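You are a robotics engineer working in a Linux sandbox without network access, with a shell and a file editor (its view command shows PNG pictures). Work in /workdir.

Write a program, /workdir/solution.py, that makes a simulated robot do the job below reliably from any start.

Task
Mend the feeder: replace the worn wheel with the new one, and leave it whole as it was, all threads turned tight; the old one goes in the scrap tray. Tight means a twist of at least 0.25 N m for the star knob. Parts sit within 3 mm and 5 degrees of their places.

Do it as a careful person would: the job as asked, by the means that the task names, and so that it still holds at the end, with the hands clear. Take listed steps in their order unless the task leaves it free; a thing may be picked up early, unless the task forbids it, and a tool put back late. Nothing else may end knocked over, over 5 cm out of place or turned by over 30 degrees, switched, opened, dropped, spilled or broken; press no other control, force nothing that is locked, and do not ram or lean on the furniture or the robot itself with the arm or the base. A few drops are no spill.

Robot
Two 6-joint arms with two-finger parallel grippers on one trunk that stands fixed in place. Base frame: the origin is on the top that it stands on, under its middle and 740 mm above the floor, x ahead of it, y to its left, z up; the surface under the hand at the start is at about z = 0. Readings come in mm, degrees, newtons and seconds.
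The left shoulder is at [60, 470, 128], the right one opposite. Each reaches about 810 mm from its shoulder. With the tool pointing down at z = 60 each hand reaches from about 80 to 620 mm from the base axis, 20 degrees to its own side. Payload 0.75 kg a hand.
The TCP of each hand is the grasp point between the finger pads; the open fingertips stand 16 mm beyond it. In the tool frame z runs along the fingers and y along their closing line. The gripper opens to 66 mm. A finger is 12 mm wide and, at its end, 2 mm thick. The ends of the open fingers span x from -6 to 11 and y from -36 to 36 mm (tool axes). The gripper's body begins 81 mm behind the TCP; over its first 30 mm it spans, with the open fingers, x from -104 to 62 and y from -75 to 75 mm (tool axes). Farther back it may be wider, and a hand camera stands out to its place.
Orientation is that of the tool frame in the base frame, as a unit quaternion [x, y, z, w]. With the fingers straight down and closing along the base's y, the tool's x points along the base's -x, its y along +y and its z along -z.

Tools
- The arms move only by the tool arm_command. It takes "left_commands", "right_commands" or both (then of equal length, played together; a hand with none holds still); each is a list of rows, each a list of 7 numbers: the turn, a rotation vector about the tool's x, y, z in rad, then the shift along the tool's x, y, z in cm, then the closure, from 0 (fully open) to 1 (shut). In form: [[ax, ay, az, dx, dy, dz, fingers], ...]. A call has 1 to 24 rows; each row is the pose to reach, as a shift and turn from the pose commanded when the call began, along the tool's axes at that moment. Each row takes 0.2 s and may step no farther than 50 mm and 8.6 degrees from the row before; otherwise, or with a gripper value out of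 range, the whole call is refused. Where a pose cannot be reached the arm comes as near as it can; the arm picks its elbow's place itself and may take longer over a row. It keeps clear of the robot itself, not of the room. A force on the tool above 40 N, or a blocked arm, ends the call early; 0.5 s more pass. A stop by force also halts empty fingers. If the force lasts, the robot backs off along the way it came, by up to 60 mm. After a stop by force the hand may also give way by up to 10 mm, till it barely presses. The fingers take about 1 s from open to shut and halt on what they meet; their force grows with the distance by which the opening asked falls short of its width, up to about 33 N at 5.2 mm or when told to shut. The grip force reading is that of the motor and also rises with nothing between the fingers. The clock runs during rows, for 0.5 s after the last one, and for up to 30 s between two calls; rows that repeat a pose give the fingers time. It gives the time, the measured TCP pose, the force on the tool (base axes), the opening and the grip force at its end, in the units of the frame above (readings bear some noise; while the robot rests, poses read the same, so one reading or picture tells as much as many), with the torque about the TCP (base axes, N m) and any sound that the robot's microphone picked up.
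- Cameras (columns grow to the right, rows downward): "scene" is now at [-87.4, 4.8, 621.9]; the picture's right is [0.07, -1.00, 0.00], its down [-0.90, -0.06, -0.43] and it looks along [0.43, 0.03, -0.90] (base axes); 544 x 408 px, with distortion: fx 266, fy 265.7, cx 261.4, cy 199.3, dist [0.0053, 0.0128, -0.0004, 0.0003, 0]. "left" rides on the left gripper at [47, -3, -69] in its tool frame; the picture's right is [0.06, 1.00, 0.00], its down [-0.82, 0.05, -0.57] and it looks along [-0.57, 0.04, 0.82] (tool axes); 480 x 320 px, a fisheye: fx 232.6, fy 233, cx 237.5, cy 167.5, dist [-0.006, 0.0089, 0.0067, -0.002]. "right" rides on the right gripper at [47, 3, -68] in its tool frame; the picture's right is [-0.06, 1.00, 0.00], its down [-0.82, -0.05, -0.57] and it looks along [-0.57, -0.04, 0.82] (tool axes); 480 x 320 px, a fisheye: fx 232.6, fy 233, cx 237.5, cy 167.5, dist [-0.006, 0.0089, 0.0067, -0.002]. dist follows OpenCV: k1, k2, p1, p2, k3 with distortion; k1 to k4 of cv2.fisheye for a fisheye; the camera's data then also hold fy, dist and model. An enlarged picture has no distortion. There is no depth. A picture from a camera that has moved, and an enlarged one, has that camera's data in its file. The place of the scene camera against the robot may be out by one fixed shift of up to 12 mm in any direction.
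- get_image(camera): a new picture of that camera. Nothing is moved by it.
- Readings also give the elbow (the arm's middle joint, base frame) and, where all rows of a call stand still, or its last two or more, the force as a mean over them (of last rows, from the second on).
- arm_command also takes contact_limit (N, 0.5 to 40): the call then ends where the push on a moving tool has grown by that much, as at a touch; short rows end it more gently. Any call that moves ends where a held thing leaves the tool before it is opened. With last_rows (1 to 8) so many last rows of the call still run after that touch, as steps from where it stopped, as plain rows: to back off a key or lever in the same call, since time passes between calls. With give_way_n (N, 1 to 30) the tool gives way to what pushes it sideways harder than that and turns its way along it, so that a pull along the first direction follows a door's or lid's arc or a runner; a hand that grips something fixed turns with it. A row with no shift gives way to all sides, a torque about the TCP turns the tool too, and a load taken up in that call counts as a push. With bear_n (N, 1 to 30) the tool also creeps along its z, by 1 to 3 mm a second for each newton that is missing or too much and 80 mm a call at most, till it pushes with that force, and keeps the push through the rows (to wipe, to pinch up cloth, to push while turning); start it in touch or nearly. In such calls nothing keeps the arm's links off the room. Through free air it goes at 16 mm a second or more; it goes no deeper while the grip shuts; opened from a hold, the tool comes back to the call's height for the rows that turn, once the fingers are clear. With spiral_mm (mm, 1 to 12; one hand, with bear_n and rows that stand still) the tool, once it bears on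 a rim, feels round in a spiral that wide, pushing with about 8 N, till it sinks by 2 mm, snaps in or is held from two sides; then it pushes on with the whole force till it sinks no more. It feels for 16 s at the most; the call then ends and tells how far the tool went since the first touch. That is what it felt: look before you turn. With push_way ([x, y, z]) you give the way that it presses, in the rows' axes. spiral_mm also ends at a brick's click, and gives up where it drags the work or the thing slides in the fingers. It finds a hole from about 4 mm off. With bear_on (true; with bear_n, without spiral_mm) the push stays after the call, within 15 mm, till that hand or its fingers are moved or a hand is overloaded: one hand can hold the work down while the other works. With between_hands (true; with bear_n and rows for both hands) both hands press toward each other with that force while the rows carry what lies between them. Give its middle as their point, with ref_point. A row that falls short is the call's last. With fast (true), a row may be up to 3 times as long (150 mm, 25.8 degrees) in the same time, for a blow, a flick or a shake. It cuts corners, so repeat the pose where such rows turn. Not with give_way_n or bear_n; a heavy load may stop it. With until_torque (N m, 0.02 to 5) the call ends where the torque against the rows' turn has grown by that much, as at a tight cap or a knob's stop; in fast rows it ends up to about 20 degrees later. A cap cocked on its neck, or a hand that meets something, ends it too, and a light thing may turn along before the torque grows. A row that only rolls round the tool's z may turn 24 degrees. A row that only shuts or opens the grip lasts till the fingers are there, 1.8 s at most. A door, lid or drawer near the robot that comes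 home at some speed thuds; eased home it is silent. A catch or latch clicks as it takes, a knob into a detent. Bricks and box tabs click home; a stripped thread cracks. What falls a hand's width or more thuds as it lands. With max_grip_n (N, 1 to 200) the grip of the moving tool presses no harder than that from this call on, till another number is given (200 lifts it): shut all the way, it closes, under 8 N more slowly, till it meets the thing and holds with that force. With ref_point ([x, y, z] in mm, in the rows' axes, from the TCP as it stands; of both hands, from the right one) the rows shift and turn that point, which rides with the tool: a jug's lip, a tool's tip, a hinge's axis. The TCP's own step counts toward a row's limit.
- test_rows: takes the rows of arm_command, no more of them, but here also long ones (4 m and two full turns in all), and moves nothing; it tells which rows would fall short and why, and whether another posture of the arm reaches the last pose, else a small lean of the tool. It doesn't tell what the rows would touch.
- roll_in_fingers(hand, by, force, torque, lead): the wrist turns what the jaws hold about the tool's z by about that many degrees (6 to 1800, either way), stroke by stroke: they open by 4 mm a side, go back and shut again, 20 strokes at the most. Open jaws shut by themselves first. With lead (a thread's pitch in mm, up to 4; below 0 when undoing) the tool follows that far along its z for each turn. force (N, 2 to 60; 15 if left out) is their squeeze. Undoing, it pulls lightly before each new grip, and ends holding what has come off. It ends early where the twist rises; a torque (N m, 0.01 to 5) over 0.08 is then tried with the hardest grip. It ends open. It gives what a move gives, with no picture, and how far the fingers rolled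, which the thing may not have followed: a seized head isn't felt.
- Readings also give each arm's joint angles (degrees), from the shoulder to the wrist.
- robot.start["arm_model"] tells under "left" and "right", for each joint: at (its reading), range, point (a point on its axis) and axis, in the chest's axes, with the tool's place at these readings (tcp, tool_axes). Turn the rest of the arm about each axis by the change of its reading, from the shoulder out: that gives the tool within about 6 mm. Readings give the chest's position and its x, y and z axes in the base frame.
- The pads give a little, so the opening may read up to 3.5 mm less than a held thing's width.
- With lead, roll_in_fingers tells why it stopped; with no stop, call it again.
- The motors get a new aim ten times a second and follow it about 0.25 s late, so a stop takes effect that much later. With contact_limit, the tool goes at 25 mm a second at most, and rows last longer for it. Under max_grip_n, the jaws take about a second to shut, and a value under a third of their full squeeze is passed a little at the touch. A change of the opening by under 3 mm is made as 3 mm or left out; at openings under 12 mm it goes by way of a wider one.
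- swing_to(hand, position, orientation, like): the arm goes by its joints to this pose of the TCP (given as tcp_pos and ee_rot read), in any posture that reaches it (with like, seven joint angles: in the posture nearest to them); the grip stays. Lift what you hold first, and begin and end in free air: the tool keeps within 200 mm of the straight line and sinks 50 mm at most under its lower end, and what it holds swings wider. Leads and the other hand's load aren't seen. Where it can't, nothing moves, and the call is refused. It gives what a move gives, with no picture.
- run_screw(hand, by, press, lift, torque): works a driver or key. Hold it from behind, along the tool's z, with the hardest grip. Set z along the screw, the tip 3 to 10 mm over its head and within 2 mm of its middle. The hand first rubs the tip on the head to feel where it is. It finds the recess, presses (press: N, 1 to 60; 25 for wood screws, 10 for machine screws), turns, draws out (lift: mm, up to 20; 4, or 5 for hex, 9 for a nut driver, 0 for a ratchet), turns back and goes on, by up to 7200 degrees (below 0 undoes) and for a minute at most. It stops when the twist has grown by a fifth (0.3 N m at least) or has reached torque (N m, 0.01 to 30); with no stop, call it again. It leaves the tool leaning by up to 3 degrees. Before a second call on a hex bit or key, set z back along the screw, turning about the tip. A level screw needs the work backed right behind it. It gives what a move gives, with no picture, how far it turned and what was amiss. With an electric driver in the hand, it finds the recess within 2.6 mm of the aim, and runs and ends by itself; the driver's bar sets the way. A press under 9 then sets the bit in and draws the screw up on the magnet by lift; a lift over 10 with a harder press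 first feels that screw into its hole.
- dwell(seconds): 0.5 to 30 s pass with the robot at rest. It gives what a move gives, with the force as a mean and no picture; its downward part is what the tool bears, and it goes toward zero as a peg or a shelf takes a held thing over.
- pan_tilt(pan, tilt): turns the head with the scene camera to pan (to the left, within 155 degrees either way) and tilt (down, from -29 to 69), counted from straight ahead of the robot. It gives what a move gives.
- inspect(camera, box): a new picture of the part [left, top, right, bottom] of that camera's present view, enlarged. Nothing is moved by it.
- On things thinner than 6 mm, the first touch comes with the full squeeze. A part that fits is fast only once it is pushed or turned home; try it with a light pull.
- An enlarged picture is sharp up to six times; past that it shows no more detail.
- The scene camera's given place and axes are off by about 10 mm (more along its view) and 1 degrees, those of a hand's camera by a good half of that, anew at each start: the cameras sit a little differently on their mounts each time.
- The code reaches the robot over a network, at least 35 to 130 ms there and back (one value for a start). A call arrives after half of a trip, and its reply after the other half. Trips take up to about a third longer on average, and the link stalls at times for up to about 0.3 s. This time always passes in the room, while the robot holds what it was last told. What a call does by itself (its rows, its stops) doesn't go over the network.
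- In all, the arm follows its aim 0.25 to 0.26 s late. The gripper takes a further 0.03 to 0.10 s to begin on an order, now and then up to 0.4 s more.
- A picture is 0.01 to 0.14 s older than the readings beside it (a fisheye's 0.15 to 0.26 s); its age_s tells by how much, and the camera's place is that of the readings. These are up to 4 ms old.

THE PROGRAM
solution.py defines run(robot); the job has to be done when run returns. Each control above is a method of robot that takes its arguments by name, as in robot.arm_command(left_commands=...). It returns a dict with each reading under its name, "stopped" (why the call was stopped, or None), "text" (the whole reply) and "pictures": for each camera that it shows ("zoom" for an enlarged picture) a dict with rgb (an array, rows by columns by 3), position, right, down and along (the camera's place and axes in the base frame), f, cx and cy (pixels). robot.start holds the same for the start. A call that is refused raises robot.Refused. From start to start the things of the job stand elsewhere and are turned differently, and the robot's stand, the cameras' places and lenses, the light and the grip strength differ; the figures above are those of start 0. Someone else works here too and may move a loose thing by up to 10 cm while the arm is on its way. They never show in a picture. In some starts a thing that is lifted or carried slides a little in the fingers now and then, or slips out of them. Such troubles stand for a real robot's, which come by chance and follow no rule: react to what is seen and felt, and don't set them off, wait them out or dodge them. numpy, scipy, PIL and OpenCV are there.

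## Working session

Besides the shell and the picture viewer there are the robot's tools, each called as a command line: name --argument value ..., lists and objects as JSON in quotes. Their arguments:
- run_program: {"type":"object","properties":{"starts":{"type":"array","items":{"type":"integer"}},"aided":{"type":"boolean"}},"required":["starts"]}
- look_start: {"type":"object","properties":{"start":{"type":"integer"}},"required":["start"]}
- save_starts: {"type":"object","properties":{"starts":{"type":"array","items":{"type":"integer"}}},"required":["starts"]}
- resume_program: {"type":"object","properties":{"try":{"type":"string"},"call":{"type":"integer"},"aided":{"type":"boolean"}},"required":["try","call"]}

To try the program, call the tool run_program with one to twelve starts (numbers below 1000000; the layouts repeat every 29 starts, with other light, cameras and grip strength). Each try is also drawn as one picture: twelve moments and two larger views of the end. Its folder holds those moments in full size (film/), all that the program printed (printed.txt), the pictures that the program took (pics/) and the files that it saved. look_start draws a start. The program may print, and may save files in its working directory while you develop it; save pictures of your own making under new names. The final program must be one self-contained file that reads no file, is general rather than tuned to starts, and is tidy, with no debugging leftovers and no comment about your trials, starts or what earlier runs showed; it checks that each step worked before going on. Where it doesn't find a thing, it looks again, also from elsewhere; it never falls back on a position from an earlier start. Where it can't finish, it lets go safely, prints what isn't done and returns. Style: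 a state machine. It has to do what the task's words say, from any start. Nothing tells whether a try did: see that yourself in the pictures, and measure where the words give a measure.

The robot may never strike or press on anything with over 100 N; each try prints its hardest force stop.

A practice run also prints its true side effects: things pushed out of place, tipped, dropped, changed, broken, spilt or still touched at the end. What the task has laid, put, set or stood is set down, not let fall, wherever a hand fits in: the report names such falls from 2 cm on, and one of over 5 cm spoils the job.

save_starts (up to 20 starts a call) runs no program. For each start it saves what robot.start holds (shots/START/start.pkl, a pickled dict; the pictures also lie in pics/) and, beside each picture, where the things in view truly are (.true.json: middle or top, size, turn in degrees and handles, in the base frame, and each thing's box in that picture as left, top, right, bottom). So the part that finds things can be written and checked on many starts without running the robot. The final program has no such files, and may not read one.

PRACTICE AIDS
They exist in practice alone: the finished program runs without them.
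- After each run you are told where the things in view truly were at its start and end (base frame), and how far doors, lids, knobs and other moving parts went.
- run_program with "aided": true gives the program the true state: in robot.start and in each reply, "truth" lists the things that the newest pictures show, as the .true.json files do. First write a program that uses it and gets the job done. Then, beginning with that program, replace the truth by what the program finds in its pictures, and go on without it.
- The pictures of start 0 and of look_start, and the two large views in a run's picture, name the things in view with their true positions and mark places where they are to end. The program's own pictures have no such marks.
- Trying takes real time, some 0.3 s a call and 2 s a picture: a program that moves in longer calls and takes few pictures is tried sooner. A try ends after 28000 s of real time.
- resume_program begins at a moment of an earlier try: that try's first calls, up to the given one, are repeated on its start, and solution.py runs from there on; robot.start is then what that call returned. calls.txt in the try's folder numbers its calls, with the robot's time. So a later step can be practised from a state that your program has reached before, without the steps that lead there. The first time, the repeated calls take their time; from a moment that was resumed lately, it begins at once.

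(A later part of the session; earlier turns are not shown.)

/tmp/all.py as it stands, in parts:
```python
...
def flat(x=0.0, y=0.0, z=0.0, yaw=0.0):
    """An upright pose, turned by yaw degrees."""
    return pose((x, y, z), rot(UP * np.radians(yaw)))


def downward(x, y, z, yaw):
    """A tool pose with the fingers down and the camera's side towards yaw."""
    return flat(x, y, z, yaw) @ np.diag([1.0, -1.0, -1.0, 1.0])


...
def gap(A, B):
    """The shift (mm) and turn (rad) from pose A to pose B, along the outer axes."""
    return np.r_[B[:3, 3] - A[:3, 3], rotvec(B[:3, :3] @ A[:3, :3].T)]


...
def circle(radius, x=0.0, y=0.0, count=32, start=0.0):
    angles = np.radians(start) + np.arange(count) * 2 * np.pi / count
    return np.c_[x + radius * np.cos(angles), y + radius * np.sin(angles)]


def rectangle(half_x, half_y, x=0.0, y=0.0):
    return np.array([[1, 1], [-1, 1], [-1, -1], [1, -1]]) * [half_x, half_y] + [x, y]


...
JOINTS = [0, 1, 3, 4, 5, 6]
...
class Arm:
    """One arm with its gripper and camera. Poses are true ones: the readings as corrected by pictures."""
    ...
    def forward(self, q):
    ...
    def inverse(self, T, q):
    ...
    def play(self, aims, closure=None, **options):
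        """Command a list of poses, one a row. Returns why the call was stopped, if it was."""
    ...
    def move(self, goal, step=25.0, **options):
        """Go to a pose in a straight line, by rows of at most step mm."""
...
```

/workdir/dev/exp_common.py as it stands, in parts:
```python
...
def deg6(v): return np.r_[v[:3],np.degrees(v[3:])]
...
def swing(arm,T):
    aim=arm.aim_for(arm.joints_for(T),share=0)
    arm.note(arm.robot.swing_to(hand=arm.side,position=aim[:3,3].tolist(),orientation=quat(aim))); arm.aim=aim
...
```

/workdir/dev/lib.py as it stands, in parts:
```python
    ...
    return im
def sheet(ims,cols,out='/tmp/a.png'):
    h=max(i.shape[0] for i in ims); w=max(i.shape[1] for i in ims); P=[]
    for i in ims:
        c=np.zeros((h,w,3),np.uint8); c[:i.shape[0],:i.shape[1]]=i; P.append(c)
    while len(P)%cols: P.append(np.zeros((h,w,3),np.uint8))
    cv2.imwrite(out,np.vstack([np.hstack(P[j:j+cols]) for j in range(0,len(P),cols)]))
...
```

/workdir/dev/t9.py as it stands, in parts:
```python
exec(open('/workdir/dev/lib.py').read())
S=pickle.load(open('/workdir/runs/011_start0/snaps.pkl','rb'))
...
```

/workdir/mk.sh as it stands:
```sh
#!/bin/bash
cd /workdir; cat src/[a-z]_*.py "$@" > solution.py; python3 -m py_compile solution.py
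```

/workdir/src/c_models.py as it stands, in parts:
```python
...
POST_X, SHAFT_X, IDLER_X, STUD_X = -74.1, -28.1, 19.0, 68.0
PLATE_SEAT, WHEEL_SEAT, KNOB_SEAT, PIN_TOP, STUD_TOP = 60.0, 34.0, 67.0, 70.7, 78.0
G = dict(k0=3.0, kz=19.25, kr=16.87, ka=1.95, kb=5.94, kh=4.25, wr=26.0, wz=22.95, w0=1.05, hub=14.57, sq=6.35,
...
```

```bash
cd /workdir && cat runs/012_start0/printed.txt | cut -c1-170; tail -1 runs/012_start0/calls.txt
```

```text
   new wheel 1.00 156 sd [0.14 0.1  0.2  0.3  0.6  0.72]
table [ 264.58 -178.7    -0.01    0.     -0.05 -130.5 ]
   new wheel 0.94 138 sd [0.11 0.07 0.16 0.29 0.63 0.8 ]
H [ 1.53 -0.09 -1.1   0.01 -0.1   0.02]
  feeder 1.00 134 surprise [-0.61 -0.53 -0.19 -0.09  0.09 -0.03] sd [0.11 0.24 0.17 0.2  0.26 0.2 ]
   new wheel 0.96 140 sd [0.11 0.07 0.16 0.26 0.57 0.7 ]
H [  4.04  -0.09 -22.11  -0.01  -0.12   0.01]
  feeder 0.99 118 surprise [ 0.27 -0.11  0.   -0.08  0.07  0.03] sd [0.1  0.21 0.18 0.2  0.31 0.21]
   new wheel 0.99 144 sd [0.11 0.07 0.16 0.26 0.57 0.7 ]
H [  4.05  -0.08 -22.1    0.    -0.14  -0.02]
True
hover [  0.2    0.13 -39.19   0.12  -0.15   0.08] F [ -1.1 -13.   -2. ] T [0.14, 0.03, 0.11] None None
h32 [  0.43   0.17 -31.22  -0.28  -0.04   0.2 ] F [1.  4.2 2.1] T [-0.15, 0.09, 0.07] None None
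h26 [ -0.22  -1.48 -26.89  -0.44  -0.03   0.04] F [0.3 1.  2.2] T [-0.12, 0.08, -0.02] None None
h22 [  0.41   0.94 -20.94  -0.11  -0.05   0.06] F [1.5 5.5 2.6] T [-0.12, 0.11, 0.04] None None
h16 [  0.11   0.67 -18.09   0.21  -0.06   0.06] F [-1.1 -7.2 -0.1] T [-0.08, 0.1, 0.03] None None
h8 [  0.5   -0.37 -12.99   0.13  -0.14   0.07] F [-0.1  0.5  2.6] T [-0.14, 0.0, 0.0] None None
h2 [ 0.13 -0.38 -4.79 -0.43 -0.02  0.11] F [0.1 2.7 2.2] T [-0.25, 0.06, 0.02] None None
h-1 [ 0.23 -0.32 -3.31 -0.27 -0.02  0.11] F [ -1.9 -10.2   2.3] T [-0.1, -0.04, -0.01] None None
   new wheel 0.92 142 sd [0.16 0.11 0.22 0.35 0.64 0.73]
[-27.78   0.13  34.75  -0.01   0.09  -0.11]
   bridge plate 1.00 225 sd [0.08 0.1  0.21 0.55 0.17 0.08]
table [ 252.34 -289.19    0.01   -0.      0.26  179.78]
   bridge plate 0.84 86 sd [0.24 0.48 0.4  1.91 0.4  0.17]
H [ 0.14  1.1  -1.69  0.53 -0.45 -0.29]
  feeder 0.95 124 surprise [ 0.63 -1.38  0.05 -0.65 -0.41  0.01] sd [0.13 0.38 0.21 0.45 0.15 0.14]
   bridge plate 1.00 102 sd [0.22 0.33 0.29 1.38 0.31 0.13]
H [  3.59  -4.67 -28.66   0.05  -0.79 -90.31]
  feeder 0.96 125 surprise [-0.19  0.54 -0.25 -0.04  0.08 -0.15] sd [0.11 0.34 0.19 0.41 0.13 0.12]
   bridge plate 1.00 101 sd [0.23 0.33 0.28 1.37 0.31 0.13]
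H [  3.58  -4.83 -28.52  -0.35  -1.24 -90.35]
True
hover [ -0.1    0.03 -19.77   0.2   -0.26  -0.12] F [-0.4 -1.4 -5.4] T [0.09, -0.11, -0.02] None None
h15 [ -0.46  -0.27 -13.72  -0.02  -0.01  -0.1 ] F [0.5 0.8 2.2] T [-0.11, 0.12, -0.01] None None
h12 [-0.46  0.53 -9.42 -0.02 -0.01 -0.08] F [0.1 1.4 2.6] T [-0.11, 0.13, -0.03] None None
h8 [-0.54 -0.67 -3.07  0.21 -0.13 -0.19] F [-0.9 -3.   1.2] T [-0.07, 0.05, 0.05] None None
h4 [-0.47  0.5  -0.88  0.33  0.1  -0.29] F [ 4.3 11.8  0.1] T [-0.09, 0.07, 0.08] None None
h0 [-0.55 -0.1   0.46  0.11  0.23 -0.16] F [ 2.6 12.5  2.1] T [-0.42, -0.01, 0.09] None None
h-2 [-0.47 -0.1   0.46  0.11  0.11 -0.05] F [0.5 3.8 3.1] T [-0.41, -0.04, 0.09] None None
   bridge plate 0.95 220 sd [0.08 0.1  0.22 0.51 0.17 0.08]
[ 0.01  0.76 60.03  0.48 -0.   -0.01]
   star knob 0.93 128 sd [0.2  0.17 0.37 0.6  0.74 0.44]
table [ 148.59 -205.8    -0.01    0.21   -0.2  -160.64]
   star knob 0.89 107 sd [0.2  0.12 0.33 0.59 0.85 0.46]
H [-0.49  0.07 -0.03  0.62 -0.45  0.26]
  feeder 0.98 124 surprise [ 0.69 -0.34 -0.55  0.07 -0.03  0.  ] sd [0.16 0.45 0.3  0.49 0.22 0.17]
   star knob 0.88 105 sd [0.19 0.11 0.32 0.57 0.79 0.45]
H [ -0.46   0.08 -20.94   0.74  -0.25   0.19]
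  feeder 0.98 125 surprise [ 0.19 -0.17 -0.28 -0.09 -0.08  0.12] sd [0.14 0.37 0.26 0.42 0.19 0.15]
   star knob 0.86 103 sd [0.19 0.11 0.32 0.57 0.79 0.44]
H [ -0.48   0.06 -20.91   0.72  -0.09   0.19]
False
hover [ -1.35  -1.79 -15.15  -0.66   0.26   0.33] F [-0.1 -1.3 21.2] T [-0.02, -0.07, 0.18] None None
h10 [ -1.49  -1.81 -15.16  -0.7    0.14   0.1 ] F [ 0.4  0.6 10.1] T [-0.24, 0.14, -0.13] None None
h8 [ -1.59  -2.05 -15.2   -1.12   0.35   0.11] F [ 0.8  3.6 13.3] T [-0.33, 0.17, 0.01] None None
h6 [ -1.51  -2.1  -15.29  -1.23   0.37   0.11] F [-0.7 -0.2 15.6] T [-0.38, 0.14, -0.05] None None
336 387.6 s arm_command
```

```bash
cd /workdir && sed -i 's/70.7, 78.0/70.7, 83.0/' src/c_models.py && cat > dev/t10.py <<'E'
exec(open('/workdir/dev/lib.py').read())
import matplotlib
L=pickle.load(open(sys.argv[1],'rb'))
L=[l for l in L if not l[5]]
q=np.array([l[1] for l in L]); lag=np.degrees(np.array([l[2]-l[1] for l in L]))
tau=np.array([l[4].T@np.r_[l[3][:3]/1000,l[3][3:]] for l in L])
for j in range(6):
    A=np.c_[lag[:,j],np.ones(len(L))]; c=np.linalg.lstsq(A,tau[:,j],rcond=None)[0]; r=tau[:,j]-A@c
    print(j,'K Nm/deg %.3f'%-c[0],'zero lag %.2f'%(-c[1]/c[0]),'res Nm %.3f = %.2f deg'%(r.std(),r.std()/abs(c[0])),'lag range',np.percentile(lag[:,j],[2,15,85,98]))
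import matplotlib.pyplot as plt
f,ax=plt.subplots(2,3,figsize=(14,8))
for j in range(6): ax.flat[j].scatter(lag[:,j],tau[:,j],c=np.arange(len(L)),s=12)
plt.savefig('/tmp/a.png',dpi=80)
E
python3 dev/t10.py runs/012_start0/log.pkl || (sed -i '/matplotlib/d; /plt\./d; /ax\.flat/d' dev/t10.py; python3 dev/t10.py runs/012_start0/log.pkl)
```

```text
0 K Nm/deg 0.686 zero lag -0.10 res Nm 0.248 = 0.36 deg lag range [-0.7  -0.37  0.29  0.45]
1 K Nm/deg 2.361 zero lag -0.99 res Nm 1.948 = 0.82 deg lag range [-2.47 -1.38 -0.    1.01]
2 K Nm/deg 3.795 zero lag -0.42 res Nm 1.230 = 0.32 deg lag range [-1.21 -0.91  0.26  1.09]
3 K Nm/deg 0.189 zero lag 0.01 res Nm 0.169 = 0.89 deg lag range [-0.35 -0.16  0.27  0.49]
4 K Nm/deg -0.097 zero lag -0.99 res Nm 1.171 = 12.07 deg lag range [-1.03 -0.49  0.16  0.33]
5 K Nm/deg 0.159 zero lag -0.10 res Nm 0.074 = 0.47 deg lag range [-0.73 -0.41  0.36  0.51]Traceback (most recent call last):
  File "/workdir/dev/t10.py", line 2, in <module>
    import matplotlib
ModuleNotFoundError: No module named 'matplotlib'
```

```bash
cd /workdir && cat > dev/t10.py <<'E'
exec(open('/workdir/dev/lib.py').read())
L=pickle.load(open(sys.argv[1],'rb'))
L=[l for l in L if not l[5]]
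q=np.array([l[1] for l in L]); lag=np.degrees(np.array([l[2]-l[1] for l in L]))
tf=np.array([l[4][:3].T@l[3][:3]/1000 for l in L]); tt=np.array([l[4][3:].T@l[3][3:] for l in L])
ims=[]
for name,tau in(('F',tf),('T',tt)):
  for j in range(6):
    A=np.c_[lag[:,j],np.ones(len(L))]; c=np.linalg.lstsq(A,tau[:,j],rcond=None)[0]; r=tau[:,j]-A@c
    print(name,j,'K Nm/deg %.3f'%-c[0],'zero lag %.2f'%(-c[1]/c[0]),'res Nm %.3f = %.2f deg'%(r.std(),r.std()/abs(c[0])),'lag range',np.percentile(lag[:,j],[2,15,85,98]))
    im=np.full((300,300,3),255,np.uint8); x=lag[:,j]; y=tau[:,j]
    for k,(a,b) in enumerate(zip(x,y)): cv2.circle(im,(int(10+280*(a-x.min())/np.ptp(x)),int(290-280*(b-y.min())/max(1e-6,np.ptp(y)))),3,(255-int(255*k/len(x)),0,int(255*k/len(x))),-1)
    cv2.putText(im,f'{name}{j} x {x.min():.2f}..{x.max():.2f} y {y.min():.2f}..{y.max():.2f}',(2,12),0,0.42,(0,0,0)); cv2.rectangle(im,(0,0),(299,299),(0,0,0)); ims.append(im)
sheet(ims,3)
E
python3 dev/t10.py runs/012_start0/log.pkl
```

```text
F 0 K Nm/deg 0.773 zero lag -0.09 res Nm 0.284 = 0.37 deg lag range [-0.7  -0.37  0.29  0.45]
F 1 K Nm/deg 2.443 zero lag -1.01 res Nm 2.100 = 0.86 deg lag range [-2.47 -1.38 -0.    1.01]
F 2 K Nm/deg 4.038 zero lag -0.44 res Nm 1.309 = 0.32 deg lag range [-1.21 -0.91  0.26  1.09]
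F 3 K Nm/deg -0.013 zero lag 1.35 res Nm 0.162 = 12.71 deg lag range [-0.35 -0.16  0.27  0.49]
F 4 K Nm/deg -0.499 zero lag -0.16 res Nm 1.222 = 2.45 deg lag range [-1.03 -0.49  0.16  0.33]
F 5 K Nm/deg -0.000 zero lag -1.33 res Nm 0.000 = 8.25 deg lag range [-0.73 -0.41  0.36  0.51]
T 0 K Nm/deg -0.087 zero lag -0.08 res Nm 0.088 = 1.01 deg lag range [-0.7  -0.37  0.29  0.45]
T 1 K Nm/deg -0.082 zero lag -1.70 res Nm 0.194 = 2.38 deg lag range [-2.47 -1.38 -0.    1.01]
T 2 K Nm/deg -0.243 zero lag -0.65 res Nm 0.153 = 0.63 deg lag range [-1.21 -0.91  0.26  1.09]
T 3 K Nm/deg 0.201 zero lag 0.09 res Nm 0.065 = 0.32 deg lag range [-0.35 -0.16  0.27  0.49]
T 4 K Nm/deg 0.402 zero lag 0.04 res Nm 0.157 = 0.39 deg lag range [-1.03 -0.49  0.16  0.33]
T 5 K Nm/deg 0.159 zero lag -0.10 res Nm 0.074 = 0.47 deg lag range [-0.73 -0.41  0.36  0.51]
```

View /tmp/a.png

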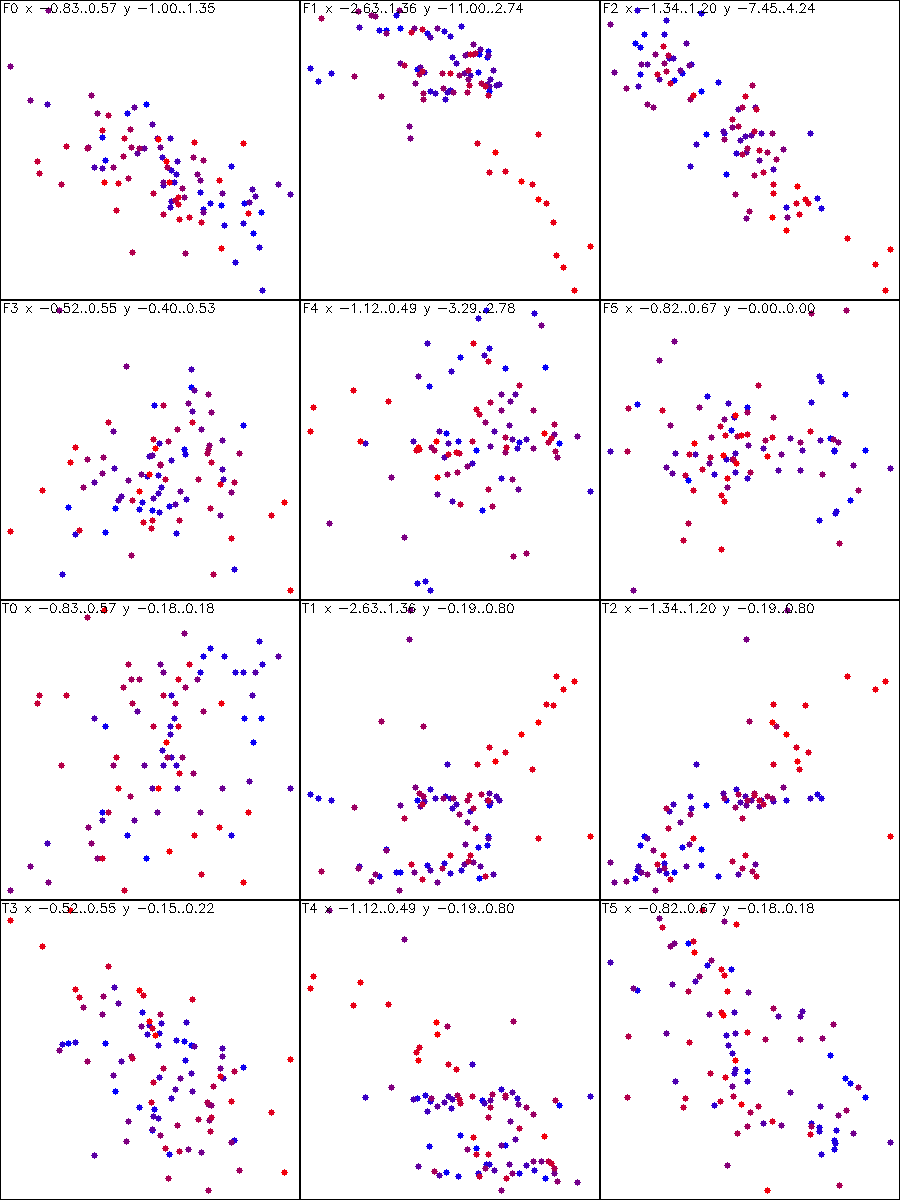

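```bash
cd /workdir && cat > dev/t11.py <<'E'
exec(open('/workdir/dev/lib.py').read())
L=pickle.load(open(sys.argv[1],'rb'))
q=np.degrees([l[1] for l in L]); c=np.degrees([l[2] for l in L]); lag=c-q
for i in range(1,len(L)):
    print(i,' | '.join('%7.2f %6.2f %5.2f'%(c[i,j]-c[i-1,j],q[i,j]-q[i-1,j],lag[i,j]) for j in range(6)),' F',L[i][3][:3])
E
python3 dev/t11.py runs/012_start0/log.pkl | cut -c1-165 | head -75
```

```text
1    0.40   0.02  0.23 |    6.85   5.39 -0.07 |    5.16   5.11 -0.46 |   -0.30  -0.01 -0.12 |   -9.82 -10.29  0.31 |    1.89   0.95  0.54  F [ 0.9 -0.1  3.3]
2    0.20  -0.01  0.43 |    0.05   0.19 -0.21 |   -1.25  -0.60 -1.11 |   -0.21  -0.03 -0.30 |    0.74   0.82  0.23 |   -0.00   0.11  0.43  F [-3.6 -6.9  0.7]
3    0.20   0.24  0.39 |   -1.18  -0.06 -1.34 |   -0.14  -0.50 -0.76 |   -0.18  -0.32 -0.16 |   -0.00   0.57 -0.34 |   -0.00   0.08  0.35  F [ 1.  -1.1 -4.9]
4   -0.00   0.04  0.35 |   -0.06  -0.29 -1.10 |    1.02   0.55 -0.28 |    0.59   0.41  0.02 |   -0.63  -0.84 -0.13 |   -0.00  -0.11  0.46  F [ 5.1  6.1 -1.8]
5   -0.67   0.02 -0.35 |    0.97  -0.03 -0.11 |   -0.94  -0.15 -1.06 |   -0.47  -0.59  0.15 |    0.44   0.31  0.00 |    0.00   0.55 -0.09  F [-4.5 -6.1  1. ]
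6   -0.05  -0.03 -0.37 |    0.20   0.18 -0.09 |   -0.06  -0.11 -1.02 |    0.43   0.20  0.37 |   -0.29  -0.03 -0.25 |   -0.75  -0.16 -0.68  F [-5.6 -6.8  0.6]
7   -0.00  -0.13 -0.24 |    0.00   0.14 -0.23 |   -0.00  -0.34 -0.68 |    0.00   0.34  0.03 |    0.00   0.18 -0.43 |   -0.00  -0.50 -0.17  F [-4.34 -3.98  2.49]
8    0.30  -0.08  0.14 |   -4.70  -3.54 -1.40 |   -2.25  -1.86 -1.06 |   -0.17  -0.11 -0.02 |    5.87   5.36  0.08 |    0.35  -0.20  0.37  F [ 1.1  0.  -6.9]
9    0.07   0.03  0.18 |   -5.16  -4.92 -1.64 |   -5.77  -6.48 -0.36 |    0.06  -0.06  0.09 |   11.01  11.35 -0.27 |    0.11   0.11  0.37  F [ 0.9  0.  -4.8]
10   21.22  21.11  0.28 |   30.50  29.82 -0.96 |  -42.45 -42.30 -0.50 |    0.19   0.13  0.15 |   13.43  13.27 -0.11 |  -13.28 -12.60 -0.31  F [ -3.3 -13.5  -2.3]
11   -0.13   0.03  0.12 |   -1.63  -0.08 -2.51 |    2.07   0.99  0.58 |   -0.33  -0.17 -0.01 |   -1.75  -1.36 -0.50 |    1.00   0.40  0.29  F [ 4.  15.2  0.4]
12    0.09  -0.03  0.24 |   -0.40  -0.28 -2.63 |    0.22   0.25  0.54 |   -0.00  -0.13  0.12 |   -0.13  -0.17 -0.46 |    0.00  -0.08  0.37  F [ 4.5 14.9 -0.8]
13    0.08   0.02  0.30 |   -0.17  -0.48 -2.33 |    0.00   0.28  0.26 |    0.35   0.13  0.34 |   -0.00  -0.03 -0.43 |    0.00  -0.01  0.38  F [ 5.3 15.7 -0.3]
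14    0.06   0.02  0.34 |    1.51  -0.10 -0.71 |   -0.85   0.25 -0.84 |    0.00   0.29  0.05 |   -0.00  -0.34 -0.09 |    0.00   0.13  0.25  F [-1.4 -9.6 -2.7]
15    0.04  -0.04  0.42 |    0.29   0.05 -0.48 |   -0.41  -0.16 -1.09 |   -0.23   0.10 -0.27 |    0.31   0.05  0.17 |    0.00  -0.05  0.30  F [ -1.9 -13.4  -2.9]
16    0.07   0.05  0.44 |    0.25   0.40 -0.63 |   -0.28  -0.54 -0.83 |   -0.30  -0.26 -0.32 |    0.27   0.59 -0.16 |    0.00   0.01  0.29  F [ -1.1 -13.   -2. ]
17   -0.43   0.03 -0.02 |   -0.35  -0.06 -0.92 |    2.28   1.65 -0.19 |    0.36  -0.01  0.05 |   -1.87  -2.00 -0.02 |   -0.41   0.15 -0.27  F [1.  4.2 2.1]
18   -0.01  -0.04  0.00 |    0.73   0.44 -0.63 |   -0.03   0.08 -0.30 |   -0.01   0.03  0.00 |   -0.59  -0.68  0.07 |   -0.13  -0.20 -0.20  F [0.3 1.  2.2]
19    0.03   0.03 -0.00 |   -0.07   0.00 -0.70 |    0.85   1.16 -0.61 |   -0.02  -0.07  0.06 |   -0.43  -0.85  0.49 |    0.18   0.07 -0.09  F [1.5 5.5 2.6]
20   -0.02   0.00 -0.03 |    0.59   0.48 -0.59 |   -0.27  -0.28 -0.60 |    0.03  -0.06  0.16 |   -0.68   0.11 -0.31 |   -0.05   0.02 -0.16  F [-1.1 -7.2 -0.1]
21   -0.01   0.03 -0.06 |    0.16   0.40 -0.84 |    1.38   0.29  0.48 |    0.03   0.09  0.10 |   -1.25  -0.76 -0.80 |    0.01   0.02 -0.17  F [-0.1  0.5  2.6]
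22   -0.01  -0.05 -0.02 |    0.16  -0.01 -0.67 |    0.59   1.62 -0.55 |   -0.02   0.02  0.05 |   -1.57  -2.19 -0.19 |   -0.00  -0.02 -0.15  F [0.1 2.7 2.2]
23    0.03   0.02 -0.02 |    0.52   0.20 -0.34 |   -0.30  -0.05 -0.80 |   -0.04  -0.03  0.05 |   -0.24   0.02 -0.45 |   -0.01   0.03 -0.19  F [ -1.9 -10.2   2.3]
24   -0.00  -0.03  0.01 |   -0.00   0.20 -0.54 |    0.00  -0.04 -0.76 |    0.00   0.03  0.01 |   -0.00  -0.33 -0.12 |   -0.00  -0.04 -0.16  F [-2.22 -8.73  0.99]
25   -0.06   0.01 -0.06 |   -3.83  -2.46 -1.92 |   -6.68  -6.37 -1.08 |    0.19  -0.10  0.30 |    8.46   8.22  0.12 |    0.04   0.03 -0.15  F [ 0.3  0.2 -3.6]
26  -33.68 -33.10 -0.64 |  -44.90 -45.82 -1.00 |   61.83  60.61  0.14 |   -0.18  -0.06  0.17 |  -15.24 -14.82 -0.30 |  -40.75 -40.08 -0.82  F [3.6 6.1 1.1]
27   -0.06  -0.33 -0.37 |    6.35   5.29  0.06 |    5.44   5.54  0.04 |   -0.07   0.23 -0.12 |   -9.90  -9.67 -0.53 |    0.03  -0.42 -0.37  F [0.1 0.2 3.3]
28    0.00   0.04 -0.41 |   -0.00   0.03  0.03 |    0.00   0.15 -0.11 |   -0.00  -0.42  0.29 |   -0.00  -0.20 -0.33 |    0.00   0.11 -0.48  F [0.3  0.4  3.33]
29    1.02   0.23  0.38 |    5.55   5.63 -0.05 |    4.42   4.46 -0.15 |   -0.36  -0.10  0.03 |   -9.86  -9.84 -0.35 |    1.91   1.14  0.30  F [1.9 1.  1.6]
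30    0.32   0.13  0.57 |   -1.23  -0.36 -0.91 |   -1.01  -0.27 -0.89 |   -0.09   0.03 -0.09 |    0.46   0.18 -0.06 |   -0.00   0.10  0.20  F [ 0.1 -0.9 -4.8]
31    0.21   0.39  0.40 |    0.91   0.00 -0.01 |    0.72  -0.00 -0.17 |   -0.12  -0.32  0.11 |   -0.31  -0.00 -0.37 |   -0.00   0.21 -0.01  F [ 0.  -1.1  1. ]
32   -0.93  -0.41 -0.12 |    0.22   0.27 -0.07 |    0.07   0.20 -0.31 |    0.39   0.32  0.18 |   -0.06  -0.48  0.04 |   -0.62  -0.71  0.07  F [-1.   1.   3.6]
33    0.58  -0.05  0.52 |   -0.00   0.02 -0.09 |   -0.80  -0.11 -1.00 |   -0.24   0.14 -0.20 |    0.57   0.56  0.06 |    0.76   0.17  0.67  F [-3.2 -3.6 -0.2]
34    0.27   0.42  0.37 |   -0.00   0.11 -0.20 |    0.00  -0.36 -0.64 |   -0.22  -0.32 -0.11 |   -0.42   0.13 -0.50 |   -0.00   0.47  0.19  F [-4.2 -5.3 -0.6]
35   -0.59  -0.04 -0.19 |   -1.11  -0.25 -1.06 |    0.68   0.02  0.02 |    0.00  -0.13  0.02 |   -0.23  -0.34 -0.39 |   -0.00   0.06  0.14  F [ 4.1  4.6 -1.8]
36   -0.03  -0.02 -0.20 |    0.93  -0.03 -0.10 |    0.27   0.34 -0.06 |    0.47   0.31  0.19 |   -0.00  -0.30 -0.09 |   -0.69  -0.06 -0.49  F [-0.8  1.9  3.1]
37    0.00  -0.05 -0.15 |    0.12   0.46 -0.43 |    0.00  -0.03 -0.02 |   -0.24  -0.35  0.29 |    0.48   0.37  0.03 |    0.00   0.03 -0.52  F [-1.5 -0.5  1.8]
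38    0.00  -0.06 -0.09 |   -1.27  -0.36 -1.34 |    0.00   0.08 -0.10 |    0.24   0.66 -0.13 |   -0.00  -0.05  0.07 |    0.00  -0.43 -0.09  F [ 3.4  4.6 -2.4]
39    0.42   0.10  0.23 |    0.91  -0.05 -0.39 |   -0.95  -0.36 -0.70 |   -0.51  -0.77  0.13 |   -0.00   0.04  0.03 |    0.00   0.21 -0.30  F [-2.4 -3.2 -0.6]
40   -0.00   0.10  0.14 |    0.00   0.02 -0.41 |   -0.00  -0.08 -0.62 |    0.00  -0.15  0.29 |    0.00   0.05 -0.02 |   -0.00  -0.12 -0.17  F [-2.58 -4.17 -0.14]
41   -0.25  -0.03 -0.07 |   -5.33  -4.93 -0.81 |   -2.73  -2.05 -1.29 |    0.58   0.66  0.21 |    6.85   6.42  0.41 |    0.36  -0.29  0.47  F [-0.4  0.6 -6.6]
42    0.00  -0.01 -0.06 |   -6.01  -5.68 -1.14 |   -7.50  -7.75 -1.05 |   -0.26   0.02 -0.07 |   14.09  14.22  0.28 |   -0.07   0.31  0.09  F [ 0.1 -0.4 -6.7]
43   32.96  32.78  0.12 |   40.86  40.01 -0.30 |  -51.03 -50.74 -1.34 |    0.93   0.88 -0.02 |   11.47  11.54  0.21 |  -51.64 -50.85 -0.70  F [ -2.6 -11.9  -1.8]
44   -0.91  -0.06 -0.72 |   -1.80  -0.89 -1.22 |    2.48   1.24 -0.10 |    0.35   0.17  0.16 |   -2.52  -1.73 -0.58 |   -0.56  -0.78 -0.48  F [ 1.2 10.5  5.8]
45   -0.31  -0.20 -0.83 |   -0.15  -0.17 -1.20 |    0.78   0.41  0.27 |    0.09   0.33 -0.07 |   -1.07  -0.64 -1.01 |    0.00   0.08 -0.56  F [0.3 9.1 7. ]
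46   -0.14  -0.34 -0.63 |   -0.00  -0.07 -1.12 |    0.45   0.49  0.23 |   -0.37  -0.11 -0.33 |   -0.56  -0.91 -0.66 |   -0.20  -0.54 -0.21  F [-1.7  4.7  1.6]
47    0.88   0.14  0.11 |    1.04   0.29 -0.38 |    0.06   0.52 -0.23 |   -0.08  -0.25 -0.17 |    0.54  -0.28  0.16 |    0.80   0.20  0.39  F [0.3 1.  1.3]
48    0.03   0.09  0.04 |   -0.92   0.06 -1.36 |   -1.13  -0.43 -0.92 |    0.32  -0.18  0.33 |    0.39   0.58 -0.02 |   -0.00   0.59 -0.20  F [-0.2 -2.8 -5.5]
49   -0.40   0.03 -0.39 |   -0.23  -0.06 -1.53 |    0.00   0.02 -0.95 |    0.26   0.34  0.25 |   -0.57  -0.37 -0.22 |   -0.81  -0.50 -0.50  F [-0.2  3.4 -3.4]
50   -0.09  -0.04 -0.43 |   -0.19  -0.03 -1.69 |   -0.03   0.02 -0.99 |    0.00   0.01  0.24 |    0.28   0.02  0.04 |   -0.00  -0.16 -0.35  F [ 0.7  4.7 -5.1]
51   -0.05  -0.06 -0.42 |   -0.16  -0.10 -1.75 |   -0.04   0.15 -1.19 |    0.00   0.00  0.24 |    0.21  -0.05  0.30 |   -0.00  -0.06 -0.28  F [-0.7  2.6 -5.2]
52    0.00  -0.11 -0.31 |   -0.08   0.12 -1.94 |   -0.16  -0.51 -0.84 |    0.00   0.19  0.06 |    0.25   0.67 -0.11 |    0.55  -0.04  0.31  F [-0.4 -1.4 -5.4]
53    0.40   0.06  0.04 |    1.34   0.12 -0.73 |    1.96   0.98  0.14 |   -0.48  -0.19 -0.24 |   -1.68  -1.38 -0.42 |   -0.01   0.10  0.19  F [0.5 0.8 2.2]
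54    0.03  -0.02  0.09 |    0.20   0.05 -0.58 |    0.33   0.77 -0.30 |    0.08   0.00 -0.16 |   -0.39  -0.81  0.00 |    0.16  -0.02  0.37  F [0.1 1.4 2.6]
55    0.04  -0.00  0.14 |    0.82   0.74 -0.50 |   -0.29   0.03 -0.61 |    0.01   0.07 -0.23 |   -0.36  -0.52  0.16 |   -0.00  -0.13  0.50  F [-0.9 -3.   1.2]
56    0.01   0.10  0.05 |   -1.55  -0.06 -1.99 |    0.95   0.54 -0.20 |   -0.09  -0.26 -0.06 |   -0.45  -0.41  0.12 |   -0.01   0.05  0.43  F [ 4.3 11.8  0.1]
57   -0.19   0.04 -0.18 |    0.37  -0.00 -1.62 |    0.39   0.27 -0.08 |    0.34  -0.07  0.36 |   -0.59  -0.51  0.05 |   -0.01   0.18  0.25  F [ 2.6 12.5  2.1]
58   -0.08  -0.05 -0.22 |    0.62   0.02 -1.01 |    0.22  -0.03  0.17 |    0.00   0.12  0.24 |   -0.35   0.04 -0.33 |   -0.31   0.04 -0.09  F [0.5 3.8 3.1]
59   -0.00   0.01 -0.23 |   -0.00  -0.00 -1.01 |    0.00   0.09  0.09 |    0.00   0.12  0.12 |   -0.00  -0.06 -0.27 |   -0.00  -0.14  0.05  F [0.13 3.63 2.44]
60    0.14  -0.05 -0.04 |   -2.64  -1.18 -2.46 |   -7.87  -7.73 -0.05 |   -0.29  -0.22  0.06 |    9.32   9.45 -0.40 |    0.00   0.05  0.01  F [ 0.3  1.5 -4.7]
61   -4.84  -4.44 -0.44 |  -36.94 -38.33 -1.08 |   53.40  53.38 -0.03 |   -0.52  -0.55  0.09 |  -15.31 -15.64 -0.07 |  149.28 148.89  0.40  F [1.7 7.2 1.4]
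62    0.23   0.05 -0.26 |    7.29   6.60 -0.38 |    5.99   6.05 -0.09 |    0.32   0.17  0.24 |  -11.34 -11.70  0.29 |   -0.19   0.29 -0.08  F [0.  1.3 4.3]
63   -0.00  -0.02 -0.24 |    0.00   0.36 -0.74 |   -0.00   0.05 -0.14 |   -0.00   0.03  0.20 |    0.00   0.00  0.28 |    0.00   0.07 -0.15  F [-0.29 -1.57  1.63]
64    0.63   0.61 -0.22 |    6.01   5.46 -0.19 |    3.77   3.79 -0.17 |   -0.47  -0.52  0.26 |   -9.78  -9.50 -0.00 |    1.56   2.14 -0.73  F [ 2.3 -0.8  3. ]
65   -0.53  -0.18 -0.57 |    0.06   0.18 -0.30 |   -1.01  -0.36 -0.82 |    0.41   0.32  0.34 |   -0.06   0.02 -0.08 |   -1.10  -1.10 -0.73  F [-0.8 -3.8 -0.5]
66   -0.04  -0.28 -0.34 |   -1.19  -0.21 -1.28 |    0.70   0.01 -0.13 |   -0.24   0.03  0.07 |   -0.08  -0.07 -0.10 |    0.00  -0.32 -0.40  F [ 0.2  5.8 -2.1]
67    0.37   0.03  0.00 |    0.94   0.02 -0.37 |    0.12   0.22 -0.23 |   -0.11  -0.29  0.25 |   -0.00  -0.34  0.25 |    0.50   0.27 -0.17  F [1.  0.2 0.6]
68    0.16   0.22 -0.06 |    0.07  -0.02 -0.27 |   -0.85  -0.27 -0.80 |    0.37   0.49  0.13 |    0.46   0.62  0.08 |   -0.00  -0.13 -0.03  F [-0.5 -5.8 -0.1]
69    0.00   0.05 -0.11 |    0.09   0.17 -0.36 |    0.72  -0.06 -0.03 |   -0.47  -0.29 -0.05 |   -0.49  -0.22 -0.19 |    0.00   0.25 -0.29  F [0.7 0.  3.3]
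70   -0.52   0.06 -0.68 |   -1.10  -0.44 -1.02 |    0.21   0.13  0.06 |   -0.00  -0.13  0.08 |   -0.07   0.00 -0.26 |    0.00   0.15 -0.43  F [ 2.3  6.9 -1.7]
71   -0.10  -0.09 -0.69 |    1.25   0.32 -0.09 |    0.11   0.15  0.01 |    0.22   0.05  0.25 |   -0.07  -0.07 -0.26 |    0.00  -0.01 -0.42  F [0.2 1.5 4.5]
72   -0.00  -0.14 -0.55 |    0.00   0.05 -0.13 |   -0.00   0.02 -0.01 |    0.00   0.22  0.03 |    0.00  -0.11 -0.15 |   -0.00  -0.19 -0.23  F [-1.54 -2.4   4.66]
73    0.35   0.06 -0.26 |   -5.34  -4.45 -1.02 |   -3.59  -2.80 -0.79 |   -0.19  -0.01 -0.15 |    7.10   6.94  0.01 |   -0.23  -0.14 -0.33  F [-0.5  1.5 -6.6]
74   -0.03   0.01 -0.29 |   -6.63  -6.47 -1.19 |   -6.82  -6.71 -0.91 |    0.00  -0.17  0.02 |   13.69  13.43  0.27 |    0.03   0.10 -0.40  F [ 1.2 -0.1 -5.7]
75    3.03   2.61  0.13 |   24.69  23.85 -0.35 |  -30.39 -30.44 -0.85 |    0.03   0.03  0.03 |    7.20   7.57 -0.10 |  -61.36 -61.21 -0.55  F [-1.2 -8.3 -1.2]
```

```bash
cd /workdir && cat > dev/e6.py <<'E'
def run(robot):
    R=Arm(robot,'right')
    swing(R,downward(250,-200,120,-120))
    def rep(t):
        j=np.array(R.reply['right_joint angles'])[JOINTS]; T=R.forward(np.radians(j))[0]
        print(t,j,'cmd',np.degrees(R.inverse(R.aim,R.q))-j,R.reply['right_tcp_pos'],R.reply['right_ee_rot'],deg6(gap(T,R.read)))
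    for k in range(4): R.play([R.aim]*2,0.3*(k%2)); rep('noop')
    for d in (1,-1):
        q=R.inverse(R.aim,R.q)
        for k in range(1,11):
            R.play([R.forward(q+d*k*np.radians(0.2))[0]]*2); rep('step%d'%d)
    for k in range(8):
        R.move(downward(250+10*k,-200+20*k,120-8*k,-120+15*k)); rep('move')
    p=robot.get_image(camera='right'); print({k:v for k,v in p['pictures']['right'].items() if k!='rgb'}); print(p['text'])
E
./mk.sh dev/exp_common.py dev/e6.py
```

```text
(no output)
```

run_program --starts '[0]' --aided true

```text
start 0: the program ran to its end; ended at 37 s after 34 calls; force stops 0; side effects: none; picture: runs/013_start0/film.png
truly, at the start (base frame, mm): strap feeder middle [180.0, -6.0, 42.0], turned -97.0 degrees; new wheel middle [267.0, -178.0, 12.0], turned -40.0 degrees; bridge plate middle [181.0, -4.0, 73.0], turned -97.0 degrees; star knob middle [172.0, -74.0, 77.0], turned -97.0 degrees; worn wheel middle [184.0, 22.0, 46.0], turned -97.0 degrees; scrap tray top [174.0, 264.0, 4.0], turned -91.0 degrees; leaflet middle [478.0, 13.0, 133.0], turned -100.0 degrees; scrap tray middle [174.0, 264.0, 20.0], turned -91.0 degrees
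truly, at the end (base frame, mm): strap feeder middle [180.0, -6.0, 42.0], turned -97.0 degrees; new wheel middle [267.0, -178.0, 12.0], turned -40.0 degrees; bridge plate middle [181.0, -4.0, 73.0], turned -97.0 degrees; star knob middle [172.0, -74.0, 77.0], turned -97.0 degrees; worn wheel middle [184.0, 22.0, 46.0], turned -97.0 degrees; scrap tray top [174.0, 264.0, 4.0], turned -91.0 degrees; leaflet middle [478.0, 13.0, 133.0], turned -100.0 degrees; scrap tray middle [174.0, 264.0, 20.0], turned -91.0 degrees
7.7, -202.7, 110.3] [-0.497, 0.868, -0.004, -0.024] [-0.11 -0.38 -0.66 -0.04 -0.03 -0.03]
step-1 [ 55.7  -1.2 114.1   0.7  69.2  -4.4] cmd [-0.22 -0.95 -0.82 -0.1  -0.08 -0.16] [239.8, -202.6, 112.7] [-0.498, 0.867, -0.003, -0.019] [-0.24 -0.39 -0.38 -0.06  0.02 -0.05]
step-1 [ 55.5  -1.2 113.8   0.5  69.2  -4.7] cmd [-0.22 -1.15 -0.72 -0.1  -0.28 -0.06] [242.3, -202.1, 114.3] [-0.499, 0.866, -0.003, -0.016] [-0.14 -0.25 -0.18 -0.04  0.04 -0.07]
step-1 [ 55.4  -1.4 113.8   0.2  68.7  -4.7] cmd [-0.32 -1.15 -0.92 -0.    0.02 -0.26] [244.4, -201.2, 115.5] [-0.5, 0.866, -0.002, -0.009] [-0.33  0.05 -0.07  0.04  0.03  0.02]
step-1 [ 55.2  -1.7 113.5   0.   68.4  -4.9] cmd [-0.32 -1.05 -0.82 -0.    0.12 -0.26] [247.3, -200.1, 118.4] [-0.5, 0.866, -0.001, -0.001] [-0.46 -0.08 -0.31 -0.03 -0.05 -0.05]
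move [ 54.8  -1.7 113.1   0.1  68.6  -5.3] cmd [-0.22 -0.67 -0.97 -0.02  0.17 -0.26] [250.1, -200.3, 120.3] [-0.5, 0.866, 0.001, 0.0] [-0.12 -0.35 -0.36  0.    0.01 -0.02]
move [ 55.4   2.7 109.2   0.   67.7 -19.6] cmd [ 0.39 -0.28 -0.9  -0.08 -0.07 -0.32] [260.2, -178.9, 113.1] [-0.609, 0.793, 0.001, 0.003] [-0.75 -0.03 -0.36 -0.08  0.04  0.09]
move [ 55.9   7.1 105.    0.   68.  -34.1] cmd [ 0.3  -0.18 -0.8  -0.05 -0.31 -0.35] [269.9, -160.4, 105.8] [-0.707, 0.707, 0.001, -0.001] [ 0.06 -0.19 -0.15  0.04  0.11  0.05]
move [ 56.3  11.6 100.9   0.1  67.6 -48.9] cmd [ 0.36 -0.19 -1.07 -0.21  0.01 -0.03] [279.4, -140.6, 95.9] [0.794, -0.608, -0.001, 0.0] [-0.03 -0.08  0.33  0.06 -0.05 -0.  ]
move [ 56.6  16.2  95.8   0.   68.6 -63.2] cmd [ 0.42 -0.28 -0.93 -0.11 -0.08 -0.23] [289.4, -121.6, 87.4] [0.865, -0.501, 0.0, 0.005] [-0.38  0.03 -0.17 -0.04 -0.06  0.09]
move [ 56.9  20.7  90.5   0.   69.  -78. ] cmd [ 0.43 -0.38 -0.84 -0.01 -0.06 -0.17] [300.3, -100.7, 79.1] [0.924, -0.384, -0.001, 0.002] [-0.64 -0.21 -0.46 -0.03  0.05  0.01]
move [ 57.4  25.4  84.6  -0.1  70.1 -92.5] cmd [ 0.27 -0.62 -0.61  0.03 -0.1  -0.36] [310.6, -79.2, 70.7] [0.965, -0.26, 0.0, 0.001] [ 0.08 -0.23 -0.61 -0.    0.02 -0.05]
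move [  57.5   30.    78.6   -0.1   71.4 -107.1] cmd [ 0.33 -0.74 -0.66  0.08  0.09 -0.59] [321.0, -60.4, 62.6] [0.991, -0.134, 0.001, 0.0] [-0.58 -0.3  -0.2   0.02 -0.08  0.01]
{'position': array([365.1, -76.9, 131.6]), 'right': array([-0.32, -0.95,  0.  ]), 'down': array([-0.77,  0.27,  0.57]), 'along': array([-0.54,  0.18, -0.82]), 'f': 232.6, 'cx': 237.5, 'cy': 167.5, 'fy': 233.0, 'dist': array([-0.01,  0.01,  0.01, -0.  ]), 'model': 'fisheye', 'age_s': 0.191}
taken
```

```bash
cd /workdir && cat runs/013_start0/printed.txt | cut -c1-260
```

```text
noop [ 54.6  -1.5 112.6   0.   68.8  -4.7] cmd [ 0.28 -1.25  0.08 -0.   -0.28 -0.46] [252.2, -199.8, 121.8] [-0.494, 0.869, 0.0, 0.001] [-0.37 -0.6  -0.14 -0.07 -0.02 -0.02]
noop [ 54.6  -1.5 112.7   0.   68.8  -5. ] cmd [ 0.28 -1.25 -0.02 -0.   -0.28 -0.16] [252.2, -199.9, 121.7] [-0.496, 0.868, 0.0, 0.001] [-0.06 -0.27  0.24  0.02 -0.07 -0.06]
noop [ 54.6  -1.5 112.7  -0.1  68.7  -5. ] cmd [ 0.28 -1.25 -0.02  0.1  -0.18 -0.16] [252.3, -199.9, 121.5] [-0.497, 0.868, 0.0, 0.001] [-0.42 -0.36  0.04 -0.01  0.06 -0.  ]
noop [ 54.7  -1.6 112.8  -0.1  68.7  -5. ] cmd [ 0.18 -1.15 -0.12  0.1  -0.18 -0.16] [252.2, -199.8, 121.5] [-0.498, 0.867, 0.0, 0.002] [ 0.25 -0.17 -0.05  0.04 -0.04  0.06]
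step1 [ 54.7  -1.6 113.1   0.1  68.6  -5. ] cmd [ 0.38 -0.95 -0.22  0.1   0.12  0.04] [250.7, -200.5, 119.9] [-0.497, 0.868, 0.0, -0.001] [ 0.01 -0.21 -0.18 -0.07 -0.01 -0.03]
step1 [ 55.   -1.6 113.2   0.3  69.1  -5. ] cmd [ 0.28 -0.75 -0.12  0.1  -0.18  0.24] [247.3, -200.9, 119.3] [-0.498, 0.867, 0.0, -0.007] [-0.13 -0.11 -0.31 -0.03  0.09 -0.1 ]
step1 [ 55.1  -1.6 113.3   0.5  69.2  -5. ] cmd [ 0.38 -0.55 -0.02  0.1  -0.08  0.44] [245.8, -200.9, 118.7] [-0.499, 0.867, 0.001, -0.009] [-0.11 -0.08 -0.44  0.01  0.08 -0.03]
step1 [ 55.5  -1.6 113.6   0.7  69.2  -4.6] cmd [ 0.18 -0.35 -0.12  0.1   0.12  0.24] [242.2, -200.9, 117.0] [-0.498, 0.867, 0.0, -0.012] [-0.37 -0.39 -0.71 -0.11 -0.   -0.05]
step1 [ 55.7  -1.5 113.8   0.7  69.4  -4.4] cmd [ 0.18 -0.25 -0.12  0.3   0.12  0.24] [240.6, -201.4, 116.4] [-0.498, 0.867, -0.001, -0.015] [-0.01 -0.04  0.19  0.04 -0.04 -0.05]
step1 [ 55.7  -1.3 114.    1.   69.6  -4.4] cmd [ 0.38 -0.25 -0.12  0.2   0.12  0.44] [238.2, -202.7, 114.0] [-0.498, 0.867, -0.002, -0.022] [-0.57 -0.38 -0.17 -0.12  0.03  0.06]
step1 [ 55.8  -1.1 114.1   1.3  69.8  -4.2] cmd [ 0.48 -0.25 -0.02  0.1   0.12  0.44] [236.3, -202.8, 111.9] [-0.496, 0.868, -0.001, -0.027] [-0.46 -0.27 -0.74 -0.05  0.08  0.02]
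step1 [ 56.   -0.9 114.4   1.6  69.9  -4.1] cmd [ 0.48 -0.25 -0.12 -0.    0.22  0.54] [233.6, -203.2, 110.0] [-0.496, 0.868, -0.002, -0.032] [-0.26 -0.13 -0.18 -0.09 -0.05  0.03]
step1 [ 56.2  -0.7 114.8   1.8  70.   -3.8] cmd [ 0.48 -0.25 -0.32 -0.    0.32  0.44] [230.6, -204.5, 107.2] [-0.495, 0.868, -0.002, -0.038] [-0.31 -0.2  -0.08  0.07  0.02  0.11]
step1 [ 56.2  -0.4 114.9   2.1  70.3  -3.7] cmd [ 0.68 -0.35 -0.22 -0.1   0.22  0.54] [229.1, -205.2, 105.3] [-0.493, 0.869, -0.003, -0.044] [-0.03 -0.04  0.    0.05 -0.06  0.07]
step-1 [ 56.3  -0.3 114.9   2.   70.3  -3.6] cmd [ 0.38 -0.65 -0.42 -0.2   0.02  0.24] [228.4, -205.5, 104.5] [-0.493, 0.869, -0.004, -0.046] [-0.52 -0.41 -0.24 -0.02  0.11  0.03]
step-1 [ 56.3  -0.3 114.9   1.7  70.3  -3.5] cmd [ 0.18 -0.85 -0.62 -0.1  -0.18 -0.06] [229.5, -205.9, 104.8] [-0.493, 0.869, -0.007, -0.044] [-0.23 -0.26  0.09 -0.05 -0.03  0.03]
step-1 [ 56.3  -0.3 114.9   1.5  70.   -3.6] cmd [-0.02 -1.05 -0.82 -0.1  -0.08 -0.16] [230.8, -205.7, 104.5] [-0.495, 0.868, -0.007, -0.04] [-0.06 -0.55 -0.11  0.04 -0.11  0.11]
step-1 [ 56.1  -0.5 114.8   1.4  69.9  -3.8] cmd [-0.02 -1.05 -0.92 -0.2  -0.18 -0.16] [232.1, -205.1, 106.2] [-0.495, 0.868, -0.005, -0.037] [-0.5   0.01  0.08  0.11 -0.    0.06]
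step-1 [ 55.9  -0.7 114.6   1.1  69.6  -4. ] cmd [-0.02 -1.05 -0.92 -0.1  -0.08 -0.16] [235.6, -204.4, 108.1] [-0.496, 0.868, -0.005, -0.031] [0.   0.02 0.05 0.02 0.01 0.05]
step-1 [ 55.9  -0.9 114.2   0.9  69.4  -4.1] cmd [-0.22 -1.05 -0.72 -0.1  -0.08 -0.26] [237.7, -202.7, 110.3] [-0.497, 0.868, -0.004, -0.024] [-0.11 -0.38 -0.66 -0.04 -0.03 -0.03]
step-1 [ 55.7  -1.2 114.1   0.7  69.2  -4.4] cmd [-0.22 -0.95 -0.82 -0.1  -0.08 -0.16] [239.8, -202.6, 112.7] [-0.498, 0.867, -0.003, -0.019] [-0.24 -0.39 -0.38 -0.06  0.02 -0.05]
step-1 [ 55.5  -1.2 113.8   0.5  69.2  -4.7] cmd [-0.22 -1.15 -0.72 -0.1  -0.28 -0.06] [242.3, -202.1, 114.3] [-0.499, 0.866, -0.003, -0.016] [-0.14 -0.25 -0.18 -0.04  0.04 -0.07]
step-1 [ 55.4  -1.4 113.8   0.2  68.7  -4.7] cmd [-0.32 -1.15 -0.92 -0.    0.02 -0.26] [244.4, -201.2, 115.5] [-0.5, 0.866, -0.002, -0.009] [-0.33  0.05 -0.07  0.04  0.03  0.02]
step-1 [ 55.2  -1.7 113.5   0.   68.4  -4.9] cmd [-0.32 -1.05 -0.82 -0.    0.12 -0.26] [247.3, -200.1, 118.4] [-0.5, 0.866, -0.001, -0.001] [-0.46 -0.08 -0.31 -0.03 -0.05 -0.05]
move [ 54.8  -1.7 113.1   0.1  68.6  -5.3] cmd [-0.22 -0.67 -0.97 -0.02  0.17 -0.26] [250.1, -200.3, 120.3] [-0.5, 0.866, 0.001, 0.0] [-0.12 -0.35 -0.36  0.    0.01 -0.02]
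move [ 55.4   2.7 109.2   0.   67.7 -19.6] cmd [ 0.39 -0.28 -0.9  -0.08 -0.07 -0.32] [260.2, -178.9, 113.1] [-0.609, 0.793, 0.001, 0.003] [-0.75 -0.03 -0.36 -0.08  0.04  0.09]
move [ 55.9   7.1 105.    0.   68.  -34.1] cmd [ 0.3  -0.18 -0.8  -0.05 -0.31 -0.35] [269.9, -160.4, 105.8] [-0.707, 0.707, 0.001, -0.001] [ 0.06 -0.19 -0.15  0.04  0.11  0.05]
move [ 56.3  11.6 100.9   0.1  67.6 -48.9] cmd [ 0.36 -0.19 -1.07 -0.21  0.01 -0.03] [279.4, -140.6, 95.9] [0.794, -0.608, -0.001, 0.0] [-0.03 -0.08  0.33  0.06 -0.05 -0.  ]
move [ 56.6  16.2  95.8   0.   68.6 -63.2] cmd [ 0.42 -0.28 -0.93 -0.11 -0.08 -0.23] [289.4, -121.6, 87.4] [0.865, -0.501, 0.0, 0.005] [-0.38  0.03 -0.17 -0.04 -0.06  0.09]
move [ 56.9  20.7  90.5   0.   69.  -78. ] cmd [ 0.43 -0.38 -0.84 -0.01 -0.06 -0.17] [300.3, -100.7, 79.1] [0.924, -0.384, -0.001, 0.002] [-0.64 -0.21 -0.46 -0.03  0.05  0.01]
move [ 57.4  25.4  84.6  -0.1  70.1 -92.5] cmd [ 0.27 -0.62 -0.61  0.03 -0.1  -0.36] [310.6, -79.2, 70.7] [0.965, -0.26, 0.0, 0.001] [ 0.08 -0.23 -0.61 -0.    0.02 -0.05]
move [  57.5   30.    78.6   -0.1   71.4 -107.1] cmd [ 0.33 -0.74 -0.66  0.08  0.09 -0.59] [321.0, -60.4, 62.6] [0.991, -0.134, 0.001, 0.0] [-0.58 -0.3  -0.2   0.02 -0.08  0.01]
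{'position': array([365.1, -76.9, 131.6]), 'right': array([-0.32, -0.95,  0.  ]), 'down': array([-0.77,  0.27,  0.57]), 'along': array([-0.54,  0.18, -0.82]), 'f': 232.6, 'cx': 237.5, 'cy': 167.5, 'fy': 233.0, 'dist': array([-0.01,  0.01,  0.01, -0.  ]), 'mode
taken
```

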